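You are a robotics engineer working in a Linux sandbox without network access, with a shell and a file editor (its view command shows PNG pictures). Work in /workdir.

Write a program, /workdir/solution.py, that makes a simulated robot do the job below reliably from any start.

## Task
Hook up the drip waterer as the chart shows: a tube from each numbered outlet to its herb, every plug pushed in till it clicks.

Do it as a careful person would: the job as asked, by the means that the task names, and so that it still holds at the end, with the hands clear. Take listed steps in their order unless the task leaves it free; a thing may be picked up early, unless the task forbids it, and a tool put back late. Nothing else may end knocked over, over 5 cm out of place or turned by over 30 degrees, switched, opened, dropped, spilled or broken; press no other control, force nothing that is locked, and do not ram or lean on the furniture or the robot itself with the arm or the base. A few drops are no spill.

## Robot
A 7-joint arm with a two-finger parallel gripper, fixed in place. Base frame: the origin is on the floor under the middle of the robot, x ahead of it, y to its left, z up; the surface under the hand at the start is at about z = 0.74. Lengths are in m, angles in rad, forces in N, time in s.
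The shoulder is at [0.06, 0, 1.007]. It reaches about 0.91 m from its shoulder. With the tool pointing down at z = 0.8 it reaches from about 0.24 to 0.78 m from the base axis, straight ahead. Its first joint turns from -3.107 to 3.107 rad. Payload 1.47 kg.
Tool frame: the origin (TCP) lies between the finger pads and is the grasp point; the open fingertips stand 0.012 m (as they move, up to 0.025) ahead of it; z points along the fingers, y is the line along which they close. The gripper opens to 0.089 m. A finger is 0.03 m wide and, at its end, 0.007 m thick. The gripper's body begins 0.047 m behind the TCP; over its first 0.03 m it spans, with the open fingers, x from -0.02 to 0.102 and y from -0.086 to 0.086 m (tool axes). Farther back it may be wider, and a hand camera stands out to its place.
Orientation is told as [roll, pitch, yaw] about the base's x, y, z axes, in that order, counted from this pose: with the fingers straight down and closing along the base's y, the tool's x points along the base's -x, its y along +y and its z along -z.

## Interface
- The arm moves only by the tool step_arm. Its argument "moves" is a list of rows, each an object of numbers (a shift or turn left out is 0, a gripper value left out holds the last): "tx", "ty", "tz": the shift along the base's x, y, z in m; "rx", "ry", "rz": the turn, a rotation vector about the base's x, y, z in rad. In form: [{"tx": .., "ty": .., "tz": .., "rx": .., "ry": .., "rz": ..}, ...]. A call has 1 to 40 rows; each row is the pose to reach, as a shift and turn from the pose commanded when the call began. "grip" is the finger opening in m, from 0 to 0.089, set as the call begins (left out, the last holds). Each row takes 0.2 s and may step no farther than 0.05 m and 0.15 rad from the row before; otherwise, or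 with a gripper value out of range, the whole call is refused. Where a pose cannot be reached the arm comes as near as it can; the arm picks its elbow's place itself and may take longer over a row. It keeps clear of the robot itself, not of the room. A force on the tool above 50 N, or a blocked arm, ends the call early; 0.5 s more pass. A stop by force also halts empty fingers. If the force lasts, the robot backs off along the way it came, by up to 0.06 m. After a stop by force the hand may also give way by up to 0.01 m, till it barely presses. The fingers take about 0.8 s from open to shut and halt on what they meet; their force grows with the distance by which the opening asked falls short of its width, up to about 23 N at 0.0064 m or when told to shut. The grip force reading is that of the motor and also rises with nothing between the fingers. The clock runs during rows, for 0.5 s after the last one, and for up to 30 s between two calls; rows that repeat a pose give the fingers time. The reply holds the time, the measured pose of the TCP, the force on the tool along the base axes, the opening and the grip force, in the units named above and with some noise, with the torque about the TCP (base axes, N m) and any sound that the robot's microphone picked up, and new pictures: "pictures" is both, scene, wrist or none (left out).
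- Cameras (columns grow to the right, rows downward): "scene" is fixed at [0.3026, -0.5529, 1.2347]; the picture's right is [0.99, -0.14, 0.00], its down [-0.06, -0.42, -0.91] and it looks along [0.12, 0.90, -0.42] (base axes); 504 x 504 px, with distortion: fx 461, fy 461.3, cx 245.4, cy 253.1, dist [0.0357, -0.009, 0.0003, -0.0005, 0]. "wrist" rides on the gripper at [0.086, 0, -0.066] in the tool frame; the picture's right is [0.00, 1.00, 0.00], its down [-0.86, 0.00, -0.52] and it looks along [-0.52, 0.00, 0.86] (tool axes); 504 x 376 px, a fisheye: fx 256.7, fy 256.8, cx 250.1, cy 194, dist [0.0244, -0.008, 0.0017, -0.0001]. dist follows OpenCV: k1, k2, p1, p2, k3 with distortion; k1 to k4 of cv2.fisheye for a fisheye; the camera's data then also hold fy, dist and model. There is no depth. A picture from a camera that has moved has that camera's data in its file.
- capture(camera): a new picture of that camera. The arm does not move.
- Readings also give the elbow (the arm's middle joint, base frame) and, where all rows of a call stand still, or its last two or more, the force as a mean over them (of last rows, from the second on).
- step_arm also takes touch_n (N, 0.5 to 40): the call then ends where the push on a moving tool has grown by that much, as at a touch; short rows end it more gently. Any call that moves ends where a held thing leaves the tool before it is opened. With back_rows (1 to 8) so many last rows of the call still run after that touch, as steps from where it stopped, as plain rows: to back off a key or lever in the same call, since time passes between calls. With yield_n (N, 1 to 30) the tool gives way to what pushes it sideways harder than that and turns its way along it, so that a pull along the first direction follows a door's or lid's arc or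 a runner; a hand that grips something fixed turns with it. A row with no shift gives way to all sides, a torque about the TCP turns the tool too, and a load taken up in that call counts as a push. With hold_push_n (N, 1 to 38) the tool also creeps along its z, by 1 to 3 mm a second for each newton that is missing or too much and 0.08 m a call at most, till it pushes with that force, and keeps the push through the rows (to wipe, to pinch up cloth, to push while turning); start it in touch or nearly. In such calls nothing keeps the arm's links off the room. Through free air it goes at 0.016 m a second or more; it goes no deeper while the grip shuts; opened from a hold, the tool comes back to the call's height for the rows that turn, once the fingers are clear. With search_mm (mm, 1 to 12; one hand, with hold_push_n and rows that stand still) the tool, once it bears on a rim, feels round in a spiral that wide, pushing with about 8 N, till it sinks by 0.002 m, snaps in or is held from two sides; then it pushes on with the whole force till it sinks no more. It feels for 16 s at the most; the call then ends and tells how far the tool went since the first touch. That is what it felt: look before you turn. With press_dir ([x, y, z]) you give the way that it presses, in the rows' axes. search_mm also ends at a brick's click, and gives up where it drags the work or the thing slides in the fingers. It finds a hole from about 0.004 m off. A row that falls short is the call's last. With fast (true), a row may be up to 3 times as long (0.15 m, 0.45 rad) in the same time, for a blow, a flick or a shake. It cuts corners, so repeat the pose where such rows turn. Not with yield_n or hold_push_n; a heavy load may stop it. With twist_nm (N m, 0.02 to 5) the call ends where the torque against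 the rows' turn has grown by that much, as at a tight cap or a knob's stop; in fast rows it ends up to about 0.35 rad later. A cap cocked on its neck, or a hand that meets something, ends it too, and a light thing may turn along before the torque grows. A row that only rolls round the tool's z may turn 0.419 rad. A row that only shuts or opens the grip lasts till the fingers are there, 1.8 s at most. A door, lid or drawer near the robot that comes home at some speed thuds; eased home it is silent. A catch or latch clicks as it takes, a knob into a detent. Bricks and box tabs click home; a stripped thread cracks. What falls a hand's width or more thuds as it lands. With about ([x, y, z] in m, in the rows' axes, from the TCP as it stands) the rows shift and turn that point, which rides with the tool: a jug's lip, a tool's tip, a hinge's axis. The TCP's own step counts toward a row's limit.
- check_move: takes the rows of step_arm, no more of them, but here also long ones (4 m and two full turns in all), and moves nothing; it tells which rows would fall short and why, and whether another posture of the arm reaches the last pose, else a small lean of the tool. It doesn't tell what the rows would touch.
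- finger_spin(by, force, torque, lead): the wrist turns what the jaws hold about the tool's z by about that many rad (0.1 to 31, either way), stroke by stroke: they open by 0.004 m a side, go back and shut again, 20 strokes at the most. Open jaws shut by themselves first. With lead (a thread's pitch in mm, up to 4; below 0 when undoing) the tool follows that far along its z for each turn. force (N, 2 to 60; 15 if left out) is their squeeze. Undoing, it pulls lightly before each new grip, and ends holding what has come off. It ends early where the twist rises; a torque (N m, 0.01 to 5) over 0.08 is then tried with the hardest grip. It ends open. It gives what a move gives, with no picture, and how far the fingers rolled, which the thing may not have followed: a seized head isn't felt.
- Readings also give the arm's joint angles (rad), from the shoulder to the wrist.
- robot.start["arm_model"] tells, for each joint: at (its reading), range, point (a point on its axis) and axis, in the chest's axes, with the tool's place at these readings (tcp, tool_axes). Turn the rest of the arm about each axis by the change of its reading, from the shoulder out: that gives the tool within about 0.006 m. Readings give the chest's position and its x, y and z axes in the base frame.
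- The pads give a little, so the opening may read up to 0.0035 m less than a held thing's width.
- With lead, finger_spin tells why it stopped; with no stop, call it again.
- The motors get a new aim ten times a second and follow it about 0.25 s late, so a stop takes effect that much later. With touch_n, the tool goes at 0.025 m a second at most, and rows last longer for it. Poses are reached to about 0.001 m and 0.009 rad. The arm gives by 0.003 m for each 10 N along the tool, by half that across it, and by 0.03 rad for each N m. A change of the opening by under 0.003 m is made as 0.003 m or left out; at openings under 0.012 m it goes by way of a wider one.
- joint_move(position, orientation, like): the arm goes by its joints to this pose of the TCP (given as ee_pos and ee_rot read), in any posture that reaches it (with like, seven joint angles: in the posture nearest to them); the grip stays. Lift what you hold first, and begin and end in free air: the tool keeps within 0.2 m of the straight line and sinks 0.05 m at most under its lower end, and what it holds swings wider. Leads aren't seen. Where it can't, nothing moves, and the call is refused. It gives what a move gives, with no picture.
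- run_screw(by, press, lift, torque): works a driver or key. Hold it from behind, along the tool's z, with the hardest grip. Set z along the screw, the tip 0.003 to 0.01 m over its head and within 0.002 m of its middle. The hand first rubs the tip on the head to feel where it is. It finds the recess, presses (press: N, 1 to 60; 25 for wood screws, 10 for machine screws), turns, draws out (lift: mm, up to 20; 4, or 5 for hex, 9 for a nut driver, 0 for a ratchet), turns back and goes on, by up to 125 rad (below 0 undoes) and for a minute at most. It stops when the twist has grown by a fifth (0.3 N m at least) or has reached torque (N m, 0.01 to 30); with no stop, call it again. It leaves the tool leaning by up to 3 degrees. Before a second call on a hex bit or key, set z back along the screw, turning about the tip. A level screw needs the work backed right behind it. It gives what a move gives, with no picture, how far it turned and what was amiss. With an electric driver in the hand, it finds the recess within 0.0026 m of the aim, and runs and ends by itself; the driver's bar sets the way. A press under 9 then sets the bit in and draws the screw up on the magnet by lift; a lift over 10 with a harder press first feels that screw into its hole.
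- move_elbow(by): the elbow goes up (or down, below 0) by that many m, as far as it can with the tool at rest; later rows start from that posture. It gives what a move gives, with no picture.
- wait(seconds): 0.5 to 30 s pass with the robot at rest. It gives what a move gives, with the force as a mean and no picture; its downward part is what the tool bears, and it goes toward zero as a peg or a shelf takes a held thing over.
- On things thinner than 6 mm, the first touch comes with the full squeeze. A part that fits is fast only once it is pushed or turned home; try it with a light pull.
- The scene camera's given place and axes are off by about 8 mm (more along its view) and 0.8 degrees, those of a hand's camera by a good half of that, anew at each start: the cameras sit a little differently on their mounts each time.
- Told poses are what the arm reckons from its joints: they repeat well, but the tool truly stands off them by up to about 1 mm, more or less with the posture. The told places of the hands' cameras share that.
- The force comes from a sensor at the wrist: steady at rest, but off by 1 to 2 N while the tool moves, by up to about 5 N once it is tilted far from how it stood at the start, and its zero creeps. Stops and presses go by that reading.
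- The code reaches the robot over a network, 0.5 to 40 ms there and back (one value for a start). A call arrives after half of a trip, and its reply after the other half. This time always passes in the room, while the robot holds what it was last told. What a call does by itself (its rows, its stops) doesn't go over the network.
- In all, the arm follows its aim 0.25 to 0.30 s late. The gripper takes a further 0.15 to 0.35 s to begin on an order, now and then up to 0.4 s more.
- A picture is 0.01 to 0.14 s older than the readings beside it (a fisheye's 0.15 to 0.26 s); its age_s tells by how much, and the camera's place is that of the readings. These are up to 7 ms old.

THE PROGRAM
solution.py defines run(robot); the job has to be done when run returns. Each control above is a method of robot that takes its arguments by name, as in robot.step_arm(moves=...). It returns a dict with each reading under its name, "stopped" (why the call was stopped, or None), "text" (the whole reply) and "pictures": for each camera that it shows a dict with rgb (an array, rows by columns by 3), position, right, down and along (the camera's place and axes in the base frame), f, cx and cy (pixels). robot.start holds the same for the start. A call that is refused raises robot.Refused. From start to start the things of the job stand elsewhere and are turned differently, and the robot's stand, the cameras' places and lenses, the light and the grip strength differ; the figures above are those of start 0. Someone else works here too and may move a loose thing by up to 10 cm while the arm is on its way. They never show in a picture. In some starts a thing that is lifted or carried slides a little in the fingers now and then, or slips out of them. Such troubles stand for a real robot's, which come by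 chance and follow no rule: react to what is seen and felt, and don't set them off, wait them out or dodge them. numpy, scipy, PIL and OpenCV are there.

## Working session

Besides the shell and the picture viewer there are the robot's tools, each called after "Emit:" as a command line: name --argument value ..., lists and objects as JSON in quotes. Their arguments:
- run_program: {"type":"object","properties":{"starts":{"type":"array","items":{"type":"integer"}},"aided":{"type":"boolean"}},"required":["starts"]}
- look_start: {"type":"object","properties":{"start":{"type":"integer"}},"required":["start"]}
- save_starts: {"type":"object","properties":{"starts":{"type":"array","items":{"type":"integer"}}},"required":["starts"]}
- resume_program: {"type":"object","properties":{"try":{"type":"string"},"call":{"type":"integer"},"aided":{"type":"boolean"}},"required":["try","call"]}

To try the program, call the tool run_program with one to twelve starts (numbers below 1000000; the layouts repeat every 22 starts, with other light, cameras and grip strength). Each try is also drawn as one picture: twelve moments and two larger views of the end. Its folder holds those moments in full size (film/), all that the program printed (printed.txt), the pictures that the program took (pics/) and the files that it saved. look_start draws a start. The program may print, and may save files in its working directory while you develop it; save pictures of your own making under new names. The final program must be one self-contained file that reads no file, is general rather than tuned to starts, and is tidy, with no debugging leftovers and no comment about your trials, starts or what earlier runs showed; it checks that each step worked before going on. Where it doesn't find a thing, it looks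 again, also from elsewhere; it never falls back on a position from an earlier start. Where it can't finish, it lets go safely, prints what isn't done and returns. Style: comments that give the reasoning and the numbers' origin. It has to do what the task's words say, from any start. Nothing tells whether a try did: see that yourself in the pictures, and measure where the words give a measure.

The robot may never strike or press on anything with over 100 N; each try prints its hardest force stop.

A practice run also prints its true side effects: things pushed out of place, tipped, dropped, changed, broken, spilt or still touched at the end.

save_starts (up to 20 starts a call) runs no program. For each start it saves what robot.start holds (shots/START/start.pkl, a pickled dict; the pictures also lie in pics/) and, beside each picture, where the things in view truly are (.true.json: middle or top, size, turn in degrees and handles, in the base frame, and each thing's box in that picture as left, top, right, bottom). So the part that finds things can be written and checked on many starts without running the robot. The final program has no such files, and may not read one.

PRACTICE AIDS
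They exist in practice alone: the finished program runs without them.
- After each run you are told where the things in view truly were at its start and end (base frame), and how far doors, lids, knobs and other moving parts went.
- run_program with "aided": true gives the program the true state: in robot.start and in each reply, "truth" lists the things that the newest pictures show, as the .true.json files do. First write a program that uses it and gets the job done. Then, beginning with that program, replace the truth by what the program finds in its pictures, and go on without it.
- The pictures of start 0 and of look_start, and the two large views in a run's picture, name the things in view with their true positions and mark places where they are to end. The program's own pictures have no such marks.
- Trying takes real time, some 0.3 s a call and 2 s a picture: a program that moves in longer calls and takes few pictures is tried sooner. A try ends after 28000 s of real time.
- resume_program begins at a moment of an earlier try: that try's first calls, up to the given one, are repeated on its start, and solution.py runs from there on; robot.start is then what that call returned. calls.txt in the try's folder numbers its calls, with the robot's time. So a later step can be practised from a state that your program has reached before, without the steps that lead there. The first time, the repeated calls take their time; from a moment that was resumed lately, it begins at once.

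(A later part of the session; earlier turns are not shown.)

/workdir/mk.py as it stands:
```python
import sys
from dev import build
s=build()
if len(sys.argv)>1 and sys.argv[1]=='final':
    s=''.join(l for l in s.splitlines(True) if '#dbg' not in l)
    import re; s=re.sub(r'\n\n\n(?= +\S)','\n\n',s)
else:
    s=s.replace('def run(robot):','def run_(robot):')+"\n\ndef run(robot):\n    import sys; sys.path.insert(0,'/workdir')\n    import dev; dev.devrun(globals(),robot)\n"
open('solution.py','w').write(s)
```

```bash
cd /workdir && sed -n 243,410p src/i_job.py
```

```text
    def set_down(self, pose, over):
        """Takes what is held over to a pose on the table, `over` metres above it, and lowers it there."""
        arm = self.arm
        arm.move(arm.pose.at_height(max(arm.pos[2], pose.pos[2] + over)), pace=0.01, touch_n=8)
        lifted = arm.pose
        way = [step.within_reach(0.14, 0.64) for step in arm.path([pose.at_height(arm.pos[2])], 0.06)]
        if not arm.move(*way, pace=0.02, touch_n=4):      # a tube has caught: ease off
            arm.move(arm.pose.shifted((lifted.pos - arm.pos) * min(0.035 / (norm(lifted.pos - arm.pos) + 1e-6), 1)), pace=0.01)
        # The fingertips stay 0.003 off the table, which is as well as its height is known.
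        floor = max(pose.pos[2] + 0.001, TABLE + 0.003 - lowest_tip(arm.axes))
        arm.move(arm.pose.at_height(floor + 0.008), pace=0.01, touch_n=5)
        arm.move(arm.pose.at_height(floor), pace=0.002, touch_n=3)

    def lifts(self, plug, socket):
        """Ways of picking a plug out by its top, each as its cost and the action. Such a grip clears the tubes beside it."""
        bench = self.bench
        if plug.hidden or abs(plug.pitch) > 35 * DEG:
            return
        hemmed_in = min(norm(p.centre - plug.centre) for p in bench.plugs if p is not plug) < 0.024
        clutter = Clutter(bench.plugs, plug, 0.36)
        # With the fingers over only one end of the body, they also miss a tube that lies across its other end.
        stations = sorted((0.0, 0.018, -0.018), key=lambda along: clutter.overlaid(plug, along))
        # Only with the camera ahead can the hand go on to the grasp for the socket without letting go.
        for turned in (False, True):
            cost, pose = easiest([top_pose(plug, 0.0, wrap(plug.heading + np.pi * turned), lean * DEG, roll * DEG)
                                  for lean in (0, 25) for roll in (0, 12, -12)], bench.boxes)
            cost += 1.5 * turned + 3 * hemmed_in + clutter.overlaid(plug, stations[0]) + 0.5 * self.clear_spot(plug)[0]
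            yield cost, functools.partial(self.move_by_top, plug, pose, stations, None if turned else socket)

    def pulls(self, plug):
        """Ways of dragging a plug clear by its tube, each as its cost and the action."""
        bench, tube, mate = self.bench, plug.tube, plug.mate
        clutter, stations = Clutter(bench.plugs, plug, TUBE_LENGTH), np.arange(3, min(len(tube), Tracer.STEPS) - 4)
        onward = bearing(tube[stations + 2] - tube[stations - 2])
        rooms = clutter.room(tube[stations], onward, (-0.012, 0, 0.012)) - FINGER
        costs = (200 * np.maximum(TUBE_GAP / 2 + 0.003 - rooms, 0) + 0.012 * stations
                 + 9 * ((tube[stations, 2] > TABLE + 0.022) | (bench.edge_distance(tube[stations]) < 0.015)))
        shifts = Frame([0, 0, 0], 0.0).grid(*[np.arange(-0.28, 0.281, 0.02)] * 2, 0.0).reshape(-1, 3)
        for stretch in np.array_split(np.arange(len(stations)), 9):
            best = stretch[costs[stretch].argmin()]
            k, way = stations[best], onward[best]
            cost, pose = easiest([pinch_pose(at_height(tube[k], TABLE + TUBE_R), heading, lean * DEG, 0.0, TABLE + 0.0008)
                                  for heading in (way, wrap(way + np.pi)) for lean in (0, 20, 40)], bench.boxes)
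            if cost + costs[best] > 9:
                continue
            ends, along = tube[k] + shifts, shifts @ ahead(way)
            chains = dragged(np.r_[tube[k:0:-2], [plug.rear, plug.centre]], shifts)
            barred = ((along < -0.2 * norm(shifts)) | (norm(chains[:, -1] - plug.centre[:2]) < 0.025)
                      | (bench.edge_distance(ends) < 0.02)
                      | (np.min([box.distance(ends, True) for box in bench.boxes], axis=0) < 0.07)
                      | np.array([strain(pose.shifted(shift)) > 0.9 for shift in shifts]))
            spots = self.spot_cost(plug, chains[:, -1], bearing(chains[:, -1] - chains[:, -2]), TUBE_LENGTH) + 3 * norm(shifts)
            if mate.socket:
                barred |= norm(ends - mate.rear) > TUBE_LENGTH - k * Tracer.STRIDE - 0.02
            else:   # the rest of the tube is pushed along before the hand
                pushed = mate.centre + np.maximum(along, 0)[:, None] * ahead(mate.heading) * 0.7 + shifts * 0.3
                spots += 0.5 * self.spot_cost(mate, pushed, np.full(len(shifts), mate.heading), TUBE_LENGTH)
            spots += 9 * barred + 3 * self.arch_cost(tube[k], shifts)
            gap = float(np.clip(2 * rooms[best] - 0.006, TUBE_GAP, PLUG_GAP))
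            yield (cost + costs[best] + spots.min() + 0.6,
                   functools.partial(self.move_by_tube, plug, tube[k], pose, gap, shifts[spots.argmin()]))

    def rearrange(self, plug, socket):
        """Moves a plug that can't be taken as it lies to where it can; after repeated failures, by the next best way.

        Returns how it sits in the hand, if it could be kept there for the socket.
        """
        options = sorted((option for option in [*self.lifts(plug, socket), *self.pulls(plug)] if option[0] < 9), key=lambda o: o[0])
        say('rearrange', plug.troubles, [(round(float(c), 2), 'top' + 'X' * (a.args[3] is None) if len(a.args) == 4 else int(np.argmin(norm(plug.tube - a.args[1])))) for c, a in options])  #dbg
        if not options:
            raise Setback('a plug lies where the hand can reach neither it nor its tube')
        return options[max(plug.troubles - 1, 0) % len(options)][1]()

    def move_by_top(self, plug, plan, stations, socket):
        arm = self.arm
        self.look_closely(plug, plan)
        heading = wrap(plug.heading + np.pi * (np.cos(plan.heading - plug.heading) < 0))
        if TABLE - 0.001 < plug.centre[2] < TABLE + PLUG_R + 0.002:
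            plug.centre[2] = TABLE + PLUG_R
        plug.handled = plug.mate.handled = True
        poses = [top_pose(plug, along * (0.4 if plan.lean else 1), heading, plan.lean, plan.roll) for along in stations]
        poses = [pose for pose in poses if room_for(HAND, pose, self.bench.boxes) > 0.002]
        # Where the fingers land on two tubes at every station, the pads' friction still holds the plug by its upper flanks.
        for slack, pose in itertools.product((0.002, 0.0055), poses):
            if self.come_down(pose, PLUG_GAP, False, slack):
                break
            arm.shift(UP * 0.02)
        else:
            raise Setback('a plug could not be picked out')
        if not self.grips(0.009, 0.022):
            raise Setback('a plug could not be picked out')
        held = (plug.centre - arm.pos) @ arm.axes
        _, shift, turn = self.clear_spot(plug)
        say('by top', self.bench.row.axes @ shift, round(turn / DEG))  #dbg
        spot = Pose(at_height(plug.centre + shift, TABLE + PLUG_R), heading + turn, plan.lean)
        over_arches = norm(shift) > 0.15 and self.arch_cost(plug.centre, shift[None]) > 0.5
        self.set_down(spot.shifted(-spot.axes @ held), CARRY_Z - TABLE if over_arches else 0.025)
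        if arm.opening < 0.009:
            raise Setback('a plug slipped out of the fingers')
        plug.heading, plug.pitch = wrap(plug.heading + arm.pose.heading - heading), 0.0
        plug.centre = at_height(arm.pos + arm.axes @ held, TABLE + PLUG_R)
        return self.regrip(plug, socket) if socket else None

    def grip_tube(self, plug, point, pose, gap):
        """Shuts the fingers on a plug's tube at a point of it."""
        view = self.look_down_at(point, pose, 1)[0]
        aside = np.arange(-0.009, 0.0091, 0.0005)
        profile = view.sample(view.rubber, Frame(point, pose.heading).grid([-0.005, 0, 0.005], aside, point[2])).mean(0)
        profile = ndimage.uniform_filter1d(profile, 11)
        best = np.argmax(profile - 10 * np.abs(aside))
        say('tube at', self.bench.row.to_local(point).round(3), profile[best], aside[best], gap)  #dbg
        pose = pose.shifted(left_of(pose.heading) * aside[best])
        plug.handled = plug.mate.handled = True
        # If a finger lands on a neighbouring tube, that one is taken along.
        for width in (gap, gap + 0.012, gap + 0.024) if profile[best] > 0.4 else ():
            if self.come_down(pose, width, True):
                if self.grips(0.0025, 0.008 if width == gap else 0.013):
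                    return
                break
            self.arm.shift(UP * 0.02)
        raise Setback('a tube could not be gripped')

    def move_by_tube(self, plug, point, pose, gap, shift):
        say('by tube', self.bench.row.axes @ shift)  #dbg
        self.grip_tube(plug, point, pose, gap)
        self.set_down(self.arm.pose.shifted(shift), 0.02)

    def plan_haul(self, plug):
        """Where to straddle a tube that hangs over the edge, and the hand's poses there and at the end of its run."""
        bench, anchor, tube = self.bench, at_height(plug.mate.rear, TABLE + TUBE_R), plug.mate.tube
        clutter = Clutter(bench.plugs, plug, TUBE_LENGTH)
        brink = max(np.argmax(bench.edge_distance(tube) < 0.015), 10)
        stations = np.arange(brink - 7, brink)
        onward = bearing(tube[stations + 1] - tube[stations - 2])
        best = np.argmax(np.minimum(clutter.room(tube[stations], onward, (-0.012, 0, 0.012)), 0.025) + 0.0005 * stations)
        point, now = tube[stations[best]], bearing(tube[stations[best]] - anchor)
        options = []
        for span, turn in itertools.product(np.arange(0.3, 0.51, 0.04), np.arange(-84, 85, 3) * DEG):
            end = anchor + span * ahead(bench.row.heading + np.pi + turn)
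            way = np.linspace(at_height(point, end[2]), end, 25)
            reach = norm((way - SHOULDER)[:, :2])
            shortfalls = [(0.024 - clutter.tree.query(way[3:, :2])[0].min()) * 80, (0.015 - bench.edge_distance(way).min()) * 200,
                          (0.2 - reach.min()) * 30, (reach.max() - 0.7) * 30, (0.5 - span) * 8]
            options.append((np.maximum(shortfalls, 0).sum() + abs(bench.edge_distance(end)[0] - 0.04) * 5, end))
        end = min(options, key=lambda option: option[0])[1]
        runs = [[pinch_pose(place, heading + turn, lean * DEG, 0.0, TABLE + 0.0008)
                 for place, turn in ((point, 0.0), (end, 0.7 * wrap(bearing(end - anchor) - now)))]
                for heading in (onward[best], wrap(onward[best] + np.pi)) for lean in (0, 20, 40)]
        return point, *min(runs, key=lambda run: sum(min(easiest([pose], bench.boxes)[0], 9) for pose in run))

    def haul(self, plug):
        """Brings up a plug that dangles from the table's edge, the tube's other end being seated.

        The fingers straddle the tube loosely and run along the edge, so that it slides through them. When most
        of it is up, they shut and lift the rest onto the table.
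        """
        arm, anchor = self.arm, at_height(plug.mate.rear, TABLE + PLUG_R)
        point, start, end = self.plan_haul(plug)
        say('haul', self.bench.row.to_local([start.pos, end.pos]).round(3).tolist(), round(start.lean / DEG))  #dbg
        self.grip_tube(plug, point, start, PLUG_GAP)
        arm.shift(UP * 0.0015, grip=0.012)
        way = [step.within_reach(0.14, 0.64) for step in arm.path([end.at_height(arm.pos[2])], 0.03)]
        arm.move(*way, pace=0.015, touch_n=4)
        if not self.grips(0.0025, 0.016):
            raise Setback('a tube slipped out of the fingers')
        pose, out = arm.pose, at_height(arm.pos - anchor, 0.0)
        headings = bearing(out) + np.linspace(-0.9, 0.9, 37)
        ways = np.array([ahead(heading) for heading in headings])
```

```bash
cd /workdir && cat src/a_base.py && cat dev.py ed.py seq.py
```

```text
"""Hooks up the drip waterer: a tube from each numbered outlet to the herb that the chart names.

The hand camera finds the waterer and the herb boxes by their black socket cubes and matches the chart's
colour swatches with the tags on the herbs' labels. From then on the program alternates between two steps.
It looks the bench over, finding all ten plugs and following the tubes between them, and it does the one
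thing that this look calls for: it plugs in one plug, or moves one that is hemmed in to where it can be
taken. A plug counts as home once it has clicked and is still seen in its socket, and the job as done once
a look shows each tube running from its outlet to the right herb.

Lengths are in metres, angles in radians and forces in newtons. A heading is an angle about the vertical.
"""
import functools
import itertools

import cv2
import numpy as np
from scipy import ndimage
from scipy.optimize import least_squares, linear_sum_assignment
from scipy.spatial import cKDTree
from scipy.spatial.transform import Rotation

TABLE = 0.74
SHOULDER = np.array([0.06, 0.0, 1.007])
UP = np.array([0.0, 0.0, 1.0])
DEG = np.pi / 180
CAMERA_IN_TOOL = np.array([0.086, 0.0, -0.066])
WIDE_OPEN = 0.089
FREE_Z = TABLE + 0.23       # of the TCP: the fingertips then pass 0.03 over the herbs

# Sizes of the kit's parts, which are the same wherever they lie.
PLUG_R = 0.0075             # the plug's orange body
BODY = 0.025                # its length
STEM = 0.012                # the black stem that goes into a socket
STEM_R = 0.003
COLLAR = 0.010              # the black collar at the tube's end of the body
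TUBE_R = 0.00275
TUBE_LENGTH = 0.554         # from collar to collar
SOCKET_Z = TABLE + 0.0617   # the axis of every socket
CUBE = 0.020                # a socket is a hole in a black cube of this size


def ahead(heading):
    return np.array([np.cos(heading), np.sin(heading), 0.0])


def left_of(heading):
    return ahead(heading + np.pi / 2)


def wrap(angle):
    return (angle + np.pi) % (2 * np.pi) - np.pi


def bearing(vector):
    return np.arctan2(vector[..., 1], vector[..., 0])


def norm(vectors):
    return np.linalg.norm(vectors, axis=-1)


def at_height(point, z):
    return np.array([point[0], point[1], z])


# ---------------------------------------------------------------- the arm

FINGERS_DOWN = np.diag([1.0, -1.0, -1.0])


def attitude(heading, lean=0.0, roll=0.0):
    """Tool axes with the camera ahead along `heading`, the hand leaning back and rolled to the right."""
    return Rotation.from_euler('ZXY', [heading, roll, -lean]).as_matrix() @ FINGERS_DOWN


def tool_axes(reply):
    return Rotation.from_euler('xyz', reply['ee_rot']).as_matrix() @ np.diag([-1.0, 1.0, -1.0])


class Pose:
    def __init__(self, pos, heading, lean=0.0, roll=0.0):
        self.pos, self.heading, self.lean, self.roll = np.array(pos, float), heading, lean, roll

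    @property
    def axes(self):
        return attitude(self.heading, self.lean, self.roll)

    def shifted(self, shift):
        return Pose(self.pos + shift, self.heading, self.lean, self.roll)

    def at_height(self, z):
        return Pose(at_height(self.pos, z), self.heading, self.lean, self.roll)

    def wrist_turn(self):
        """About the reading of the last joint, which is 0 with the camera facing away from the base."""
        return wrap(bearing(self.pos - SHOULDER) - self.heading)

    def stretch(self):
        """Shoulder to wrist centre, which sits 0.247 behind the TCP and 0.076 to the side (arm model)."""
        z = self.axes[:, 2]
        out = self.pos - 0.247 * z - SHOULDER
        side = out - z * (out @ z)
        return norm(out - 0.076 * side / norm(side))

    def within_reach(self, least=0.16, most=0.63):
        """The pose, moved toward or away from the base until the arm is neither folded up nor stretched out."""
        pose, outward = self, 0.005 * ahead(bearing(self.pos - SHOULDER))
        while pose.stretch() > most and norm((pose.pos - SHOULDER)[:2]) > 0.1:
            pose = pose.shifted(-outward)
        while pose.stretch() < least:
            pose = pose.shifted(outward)
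        return pose


class Arm:
    def __init__(self, robot):
        self.robot, self.reply = robot, robot.start
        self.unloaded = self.force      # the force reading in free air, which creeps

    @property
    def pos(self):
        return np.array(self.reply['ee_pos'])

    @property
    def axes(self):
        return tool_axes(self.reply)

    @property
    def pose(self):
        heading, roll, pitch = Rotation.from_matrix(self.axes @ FINGERS_DOWN).as_euler('ZXY')
        return Pose(self.pos, heading, -pitch, roll)

    @property
    def force(self):
        return np.array(self.reply.get('mean force') or self.reply['wrist_force'])

    @property
    def opening(self):
        return self.reply['opening']

    def step(self, rows, **options):
        keys = ('tx', 'ty', 'tz', 'rx', 'ry', 'rz')
        self.reply = self.robot.step_arm(moves=[dict(zip(keys, map(float, row))) for row in rows], **options)
        return self.reply

    def shift(self, shift, rows=1, rest=0, **options):
        return self.step([np.asarray(shift) * min(i + 1, rows) / rows for i in range(rows + rest)], **options)

    @property
    def wrist_turn(self):
        joint = self.reply['joint angles'][6]
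        return joint + wrap(self.pose.wrist_turn() - joint)

    @staticmethod
    def yaw_between(start, goal, turn):
        """The change of heading, taken the way round that keeps the last joint off its stops."""
        swing = wrap(bearing(goal.pos - SHOULDER) - bearing(start.pos - SHOULDER))
        yaw = wrap(goal.heading - start.heading)
        return yaw + 2 * np.pi * np.round((turn + swing - yaw - goal.wrist_turn()) / (2 * np.pi))

    def path(self, goals, pace):
        """Poses along straight lines through the goals, `pace` metres or three times as many radians apart."""
        start, turn, poses = self.pose, self.wrist_turn, []
        for goal in goals:
            change = np.array([self.yaw_between(start, goal, turn), goal.lean - start.lean, goal.roll - start.roll])
            count = int(np.ceil(max(1, norm(goal.pos - start.pos) / pace, np.abs(change).sum() / (3 * pace))))
            poses += [Pose(start.pos + (goal.pos - start.pos) * t, *([start.heading, start.lean, start.roll] + change * t))
                      for t in np.arange(1, count + 1) / count]
            start, turn = goal, goal.wrist_turn()
        return poses

    def rows_for(self, poses):
        pos, axes = self.pos, self.axes
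        return [np.r_[p.pos - pos, Rotation.from_matrix(p.axes @ axes.T).as_rotvec()] for p in poses]

    def move(self, *goals, pace=0.045, rest=0, **options):
        """Goes through the goals in straight lines; True if it got to the last one."""
        poses = self.path(goals, pace)
        while poses:
            part, poses = poses[:20], poses[20:]
            if poses:
                self.step(self.rows_for(part), **{k: v for k, v in options.items() if k != 'pictures'})
            else:
                self.step(self.rows_for(part + part[-1:] * rest), **options)
            if self.reply['stopped'] or norm(self.pos - part[-1].pos) > 0.004:
                return False
        return True

    def travel(self, goal, **options):
        """A move in free air, which keeps above the herbs and swings round the base rather than cutting past it."""
        ends = [self.pose, goal]
        if norm((goal.pos - self.pos)[:2]) < 0.1:
            return self.move(goal, **options)
        start, end = (p.at_height(max(p.pos[2], FREE_Z)).within_reach() for p in ends)
        near, far = (at_height(p.pos - SHOULDER, 0.0) for p in (start, end))
        swing, yaw = wrap(bearing(far) - bearing(near)), self.yaw_between(start, end, self.wrist_turn)
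        vias = [start] * int(self.pos[2] < FREE_Z - 0.005)
        for t in np.linspace(0, 1, int(abs(swing) / 0.35) + 2)[1:-1]:
            pos = SHOULDER + ahead(bearing(near) + swing * t) * (norm(near) + (norm(far) - norm(near)) * t)
            vias.append(Pose(at_height(pos, start.pos[2] + (end.pos[2] - start.pos[2]) * t), start.heading + yaw * t,
                             start.lean + (end.lean - start.lean) * t, start.roll + (end.roll - start.roll) * t).within_reach())
        return self.move(*vias, *[end] * int(goal.pos[2] < FREE_Z), goal, **options)

    def wait(self, seconds):
        self.reply = self.robot.wait(seconds=seconds)

    def unwind(self):
        """Moves near the base wind the first and third joints against each other, until one meets its stop."""
        if abs(self.reply['joint angles'][2]) > 0.6:
            # A move by the joints may sink by 0.05 on its way.
            self.move(self.pose.at_height(max(self.pos[2], FREE_Z + 0.05)).within_reach(0.3, 0.58))
            like = [float(bearing(self.pos - SHOULDER)), 0.2, 0.0, 1.8, 0.0, 1.3, float(self.wrist_turn)]
            try:
                self.reply = self.robot.joint_move(position=self.reply['ee_pos'], orientation=self.reply['ee_rot'], like=like)
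            except self.robot.Refused:
                self.reply = self.robot.move_elbow(by=0.2)
import glob,json,pickle,os,sys,cv2,numpy as np
from mont import mont
def build():
    return ''.join(open(f).read() for f in sorted(glob.glob('/workdir/src/*.py')))
def load(f):
    p=json.load(open(f.replace('.png','.json'))); p['rgb']=cv2.imread(f)[...,::-1].copy(); return p
def core(g):
    open('/tmp/core_%d.py'%os.getpid(),'w').write(build()); exec(compile(build(),'/tmp/core_%d.py'%os.getpid(),'exec'),g)
def truth_plugs(s):
    P=[]
    for k in (s%22,s%22+22,s%22+44):
        for c in('wrist','scene'):
            f=f'/workdir/shots/{k}/pics/000_{c}.true.json'
            if os.path.exists(f):
                for t in json.load(open(f))['things']:
                    if t['name']=='tube plug' and all(np.linalg.norm(np.array(t['centre'])-p)>.004 for p in P): P.append(np.array(t['centre']))
    return np.array(P)
def fake(f,opening=.0888):
    """reply for a saved picture; the tool pose from the start's camera-in-tool"""
    from scipy.spatial.transform import Rotation as Ro
    d=os.path.dirname(f); p=load(f); p0=json.load(open(d+'/000_wrist.json'))
    ax=lambda p:np.array([p['right'],p['down'],p['along']]).T
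    R0=np.diag([-1.,1,-1]); s=int(d.split('start')[1].split('/')[0])
    r=pickle.load(open(f'/workdir/shots/{s}/start.pkl','rb')); Rt=Ro.from_euler('xyz',r['ee_rot']).as_matrix()@R0
    C=Rt.T@ax(p0); t=(np.array(p0['position'])-r['ee_pos'])@Rt
    R=Ro.from_matrix(ax(p)@C.T).as_matrix()
    return dict(pictures=dict(wrist=p),opening=opening,ee_pos=np.array(p['position'])-R@t,ee_rot=Ro.from_matrix(R@R0).as_euler('xyz'))
def draw(S,boxes,P,name='no_tube',z=.7428):
    M=S.level(name,z)[0]; M=cv2.cvtColor(np.clip(M*200,0,255).astype(np.uint8),cv2.COLOR_GRAY2BGR)
    M[~S.on_table()]=(M[~S.on_table()]*[1,.85,.85]).astype(np.uint8)
    c=lambda p:(S.cell(np.array(p))[...,::-1]*16).astype(np.int32)
    for b in boxes:
        if b.frame:
            for lo,hi in b.blocks(): cv2.polylines(M,[c(b.frame.to_base([[lo[0],lo[1],0],[lo[0],hi[1],0],[hi[0],hi[1],0],[hi[0],lo[1],0]]))],True,(255,255,0),1,16,4)
    cols=[(0,0,255),(0,255,0),(255,80,0),(0,255,255),(255,0,255)]; k=0
    for i,p in enumerate(P):
        cv2.line(M,tuple(c(p.centre-p.axis*.013)),tuple(c(p.centre+p.axis*.024)),(0,120,255),2,16,4)
        if p.mate is not None and p.mate in P[i:]: cv2.polylines(M,[c(p.tube[:37]),c(p.mate.tube[:37])],False,cols[k%5],1,16,4); k+=1
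        cv2.circle(M,tuple(c(p.centre+p.axis*.024)),32,(255,255,255),-1,16,4)
    return M[::-1,::-1][110:430,120:900].copy()
class Logged:
    """passes calls on, keeps the replies (without pixels) and a log"""
    def __init__(s,robot):
        import time
        s.r=robot; s.Refused=robot.Refused; s.start=robot.start; s.log=open('log.txt','w'); s.f=open('replies.pkl','wb'); s.n=0; s.truth={}; s.t0=time.time(); s.keep('start',{},robot.start)
    def keep(s,name,kw,r):
        q=dict(r); q['pictures']={c:{k:(cv2.imencode('.png',np.asarray(v)[...,::-1])[1] if k=='rgb' else v) for k,v in p.items()} for c,p in (r.get('pictures') or {}).items()}
        pickle.dump((name,kw,q),s.f); s.f.flush()
    def say(s,*a):
        print(*a,file=s.log,flush=True)
    def __getattr__(s,name):
        def call(**kw):
            import time
            r=getattr(s.r,name)(**kw); s.n+=1; r['n']=s.n; s.keep(name,kw,r)
            if r.get('pictures') and r.get('truth'): s.truth[s.n]=r['truth']
            if name!='check_move' and 'ee_pos' in r:
                s.say(f"  #{s.n} {name[:4]} n{len(kw.get('moves',[]))}",{k:v for k,v in kw.items() if k not in('moves','pictures')} or '','PIC' if r.get('pictures') else '','t%.0f/%.0f'%(r['clock'],time.time()-s.t0),np.round(r['ee_pos'],4).tolist(),'F',np.round(r['wrist_force'],1).tolist(),'o',r['opening'],'j',np.round(r['joint angles'],1).tolist(),r.get('heard') or '',(r['stopped'] or '')[:60])
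            else: s.say(f"  #{s.n} {name}",r.get('text','')[:200].replace('\n',' '))
            return r
        return call
def replies(d):
    out=[]; f=open(d+'/replies.pkl','rb')
    while True:
        try: name,kw,r=pickle.load(f)
        except Exception: return out
        for p in r['pictures'].values(): p['rgb']=cv2.imdecode(p['rgb'],1)[...,::-1].copy()
        out.append((name,kw,r))
def shots(d): return [r for _,_,r in replies(d) if 'wrist' in r['pictures']]
class Replay:
    class Refused(Exception): pass
    class End(BaseException): pass
    def __init__(s,d,upto=10**9): s.q=replies(d); s.start=s.q[0][2]; s.n=0; s.upto=upto
    def say(s,*a): print(*a)
    def __getattr__(s,name):
        def call(**kw):
            s.n+=1
            if s.n>=min(len(s.q),s.upto+1) or s.q[s.n][0]!=name: raise Replay.End(s.n)
            return s.q[s.n][2]
        return call
class Pk(pickle.Pickler):
    def persistent_id(s,o):
        if isinstance(o,type) and o.__name__ in('Plug','Socket','Box','Frame'): return o.__name__
def state(d,k,g):
    class U(pickle.Unpickler):
        def persistent_load(s,n): return g[n]
    return U(open(f'{d}/state{k:02d}.pkl','rb')).load()
def true_pairs(truths):
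    out=[]
    for T in truths:
        for i,t in enumerate(T):
            if t['name']=='drip tube' and [x['name'] for x in T[i+1:i+3]]==['tube plug']*2 and (i+3>=len(T) or T[i+3]['name']!='tube plug'):
                out.append((np.array(T[i+1]['centre']),np.array(T[i+2]['centre'])))
    return out
def devrun(g,robot,fn=None):
    """runs the program with logging; g = its globals"""
    import traceback
    np.set_printoptions(precision=4,suppress=True,linewidth=200)
    if not isinstance(robot,Replay): robot=Logged(robot)
    def say(*a): robot.say(*[round(float(x),4) if isinstance(x,(float,np.floating)) else x for x in a])
    n=[0]
    def keep(tag,b,plugs):
        n[0]+=1
        V=b.survey.views
        say(tag,n[0],'views',len(V),'hid',sum(p.hidden for p in plugs),[(round(p.cost),round(min(999,sorted(p.regret.values())[1])),'S'*(bool(p.socket)+bool(p.mate.socket))) for i,p in enumerate(plugs) if p.mate in plugs[i:]],'boxes',[((b.row.to_local(x.frame.origin)[:2]*1000).round().astype(int).tolist()) for x in b.boxes])
        if isinstance(robot,Replay): return
        for a,c in true_pairs([robot.truth[v.n] for v in V if v.n in robot.truth]):
            p,q=(min(plugs,key=lambda p:np.linalg.norm(p.centre-x)) for x in(a,c))
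            if p.mate is not q and max(np.linalg.norm(p.centre-a),np.linalg.norm(q.centre-c))<.015: say('WRONG PAIR',b.row.to_local([a,c]).round(3).tolist()); break
        cv2.imwrite('map%02d.png'%n[0],draw(b.survey,b.boxes,plugs))
        with open('state%02d.pkl'%n[0],'wb') as f: Pk(f).dump(dict(mount=b.mount,boxes=b.boxes,row=b.row,partner=b.partner,plugs=plugs,calls=[v.n for v in V],old=getattr(b,'old',None)))
    g['say']=say; g['keep']=keep
    try: (fn or g['run_'])(robot)
    except Exception: say(traceback.format_exc()); print(traceback.format_exc()[-600:])
def sub(f,old,new,cnt=1):
    f='/workdir/src/'+[x for x in __import__('os').listdir('/workdir/src') if x.startswith(f)][0]
    s=open(f).read(); assert s.count(old)>=1,(f,old[:60]); open(f,'w').write(s.replace(old,new) if cnt==0 else s.replace(old,new,cnt))
def between(f,a,b,new):
    f='/workdir/src/'+[x for x in __import__('os').listdir('/workdir/src') if x.startswith(f)][0]
    s=open(f).read(); i=s.index(a); j=s.index(b,i) if b else len(s); open(f,'w').write(s[:i]+new+s[j:])
"""python seq.py run [first] [last]: a table-level map for each sweep of a run without logs"""
import sys,glob,json,cv2,numpy as np
from off import *
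d=sys.argv[1]; a,b=(int(x) for x in (sys.argv[2:4] or (0,99)))
fs=sorted(glob.glob(f'runs/{d}/pics/*_wrist.json'),key=lambda f:int(f.split('/')[-1].split('_')[0]))
P=[(f,json.load(open(f))) for f in fs]
groups=[];cur=[]
for f,p in P:
    if abs(p['position'][2]-1.10)<0.012 or (cur and abs(p['position'][2]-1.05)<0.012): cur.append((f,p))
    else:
        if len(cur)>=6: groups.append(cur)
        cur=[]
if len(cur)>=6: groups.append(cur)
g=groups[0]; al=np.array(g[0][1]['right']); h=np.arctan2(al[1],al[0])+np.pi/2
pos=np.mean([p['position'] for _,p in g[:6]],0); fr=Frame(pos,h); fr=Frame(fr.to_base([0.07,0.025,0]),h)
ims=[]
for k,g in list(enumerate(groups,1))[a:b]:
    G=fr.grid(np.arange(0.06,-0.40,-0.002),np.arange(0.52,-0.56,-0.002),0.745); tot=np.zeros(G.shape[:2]+(3,)); w=np.zeros(G.shape[:2])
    best=np.full(G.shape[:2],9.)
    for f,p in g[:6]:
        v=View.__new__(View); v.axes=np.array([p['right'],p['down'],p['along']]).T; v.pos=np.array(p['position']); v.focal=np.array([p['f'],p['fy']]); v.centre=np.array([p['cx'],p['cy']]); v.dist=np.array(p['dist'])
        im=cv2.imread(f[:-4]+'png').astype(np.float32); px=v.project(G)
        ok=(px[...,1]<225)|((abs(px[...,0]-250)<70)&(px[...,1]<340)); ok&=(px[...,1]>1)&(np.hypot(px[...,0]-250,px[...,1]-190)<245)
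        c=np.where(ok,norm((G-v.pos)[...,:2]*[1,1])+0*px[...,0],9); m=c<best; best[m]=c[m]; tot[m]=v.sample(im,G)[m]
    im=tot.astype(np.uint8); cv2.putText(im,f"{k} #{g[0][0].split('/')[-1][:3]} n{len(g)}",(4,16),0,.55,(255,0,255),2); ims.append(im)
while len(ims)%3: ims.append(ims[0]*0)
cv2.imwrite('v/a.png',np.vstack([np.hstack(ims[i:i+3]) for i in range(0,len(ims),3)])); print(len(groups))
```

```bash
cd /workdir && python rs2.py 'cycles(3)' && python -c "import ast;ast.parse(open('solution.py').read())" && sed -n 368,380p runs/043_start86/calls.txt | cut -c1-160; python seq.py 043_start86 7 16
```

```text
368 1159.0 s joint_move
369 1161.0 s step_arm
370 1165.3 s step_arm
371 1167.7 s step_arm
372 1170.6 s step_arm
373 1172.2 s step_arm
374 1178.9 s step_arm
375 1183.1 s joint_move
376 1186.3 s step_arm
377 1188.1 s step_arm
378 1189.8 s step_arm
379 1192.5 s step_arm
380 1193.9 s step_arm
29
```

View /workdir/v/a.png

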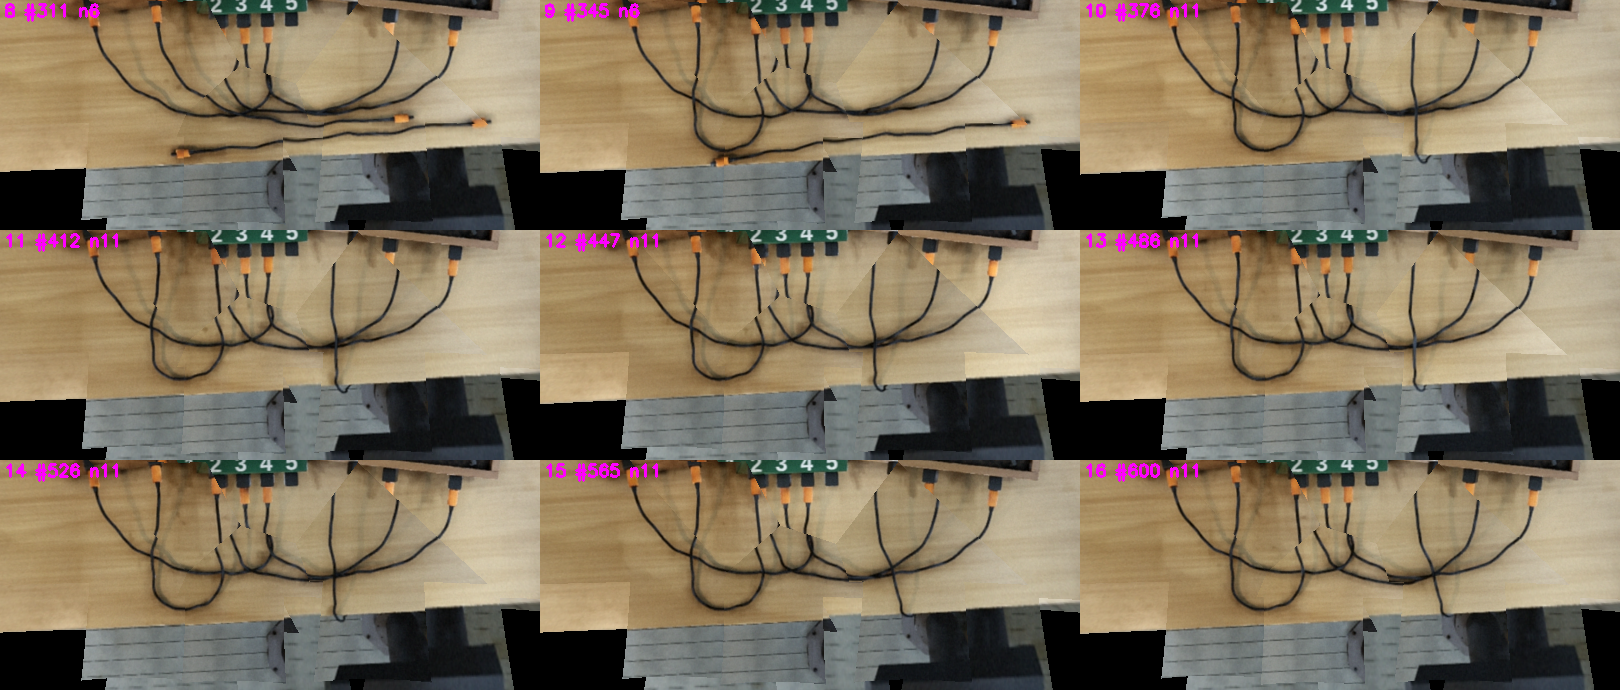

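Emit:
resume_program --try "043_start86" --call 375 --aided true

```text
start 86: the program ran to its end; ended at 1293 s after 50 calls; force stops 0; side effects: none; picture: runs/044_start86/film.png
truly, at the start (base frame, m): drip tube middle [0.344, 0.207, 0.743]; tube plug middle [0.33, 0.505, 0.747], turned 2.0 degrees; tube plug middle [0.358, -0.091, 0.747], turned -177.0 degrees; drip tube middle [0.377, 0.308, 0.744]; tube plug middle [0.369, 0.606, 0.747], turned 2.0 degrees; tube plug middle [0.383, 0.009, 0.747], turned -179.0 degrees; drip tube middle [0.461, 0.402, 0.745]; tube plug middle [0.519, 0.694, 0.748], turned -23.0 degrees; tube plug middle [0.4, 0.11, 0.748], turned -173.0 degrees; drip tube middle [0.471, 0.23, 0.743]; tube plug middle [0.454, 0.528, 0.747], turned 2.0 degrees; tube plug middle [0.484, -0.068, 0.747], turned -178.0 degrees; drip tube middle [0.471, 0.311, 0.748]; tube plug middle [0.454, 0.602, 0.748], turned 13.0 degrees; tube plug middle [0.381, 0.036, 0.758], turned 143.0 degrees; long herb box middle [0.647, 0.047, 0.826], turned -100.0 degrees
truly, at the end (base frame, m): drip tube middle [0.338, 0.191, 0.687]; tube plug middle [0.237, 0.196, 0.442], turned 9.0 degrees; tube plug middle [0.577, 0.17, 0.801], turned -133.0 degrees; drip tube middle [0.436, 0.494, 0.774]; tube plug middle [0.598, 0.536, 0.802], turned 91.0 degrees; tube plug middle [0.572, 0.436, 0.802], turned 92.0 degrees; drip tube middle [0.441, 0.248, 0.77]; tube plug middle [0.571, 0.397, 0.802], turned 88.0 degrees; tube plug middle [0.559, 0.062, 0.802], turned 76.0 degrees; drip tube middle [0.438, 0.168, 0.77]; tube plug middle [0.569, 0.317, 0.801], turned -84.0 degrees; tube plug middle [0.54, -0.046, 0.802], turned -114.0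 degrees; drip tube middle [0.458, 0.468, 0.769]; tube plug middle [0.587, 0.654, 0.802], turned -81.0 degrees; tube plug middle [0.57, 0.356, 0.802], turned -88.0 degrees
Traceback (most recent call last):
  File "/workdir/dev.py", line 112, in devrun
    try: (fn or g['run_'])(robot)
         ~~~~~~~~~~~~~~~~~^^^^^^^
  File "solution.py", line 2057, in fn
    high=b.find_row(); views=b.sweep(b.SWEEP)
  File "solution.py", line 1262, in find_row
    raise Setback('the waterer and the herb boxes were not found')
<run_path>.Setback: the waterer and the herb boxes were not found
```

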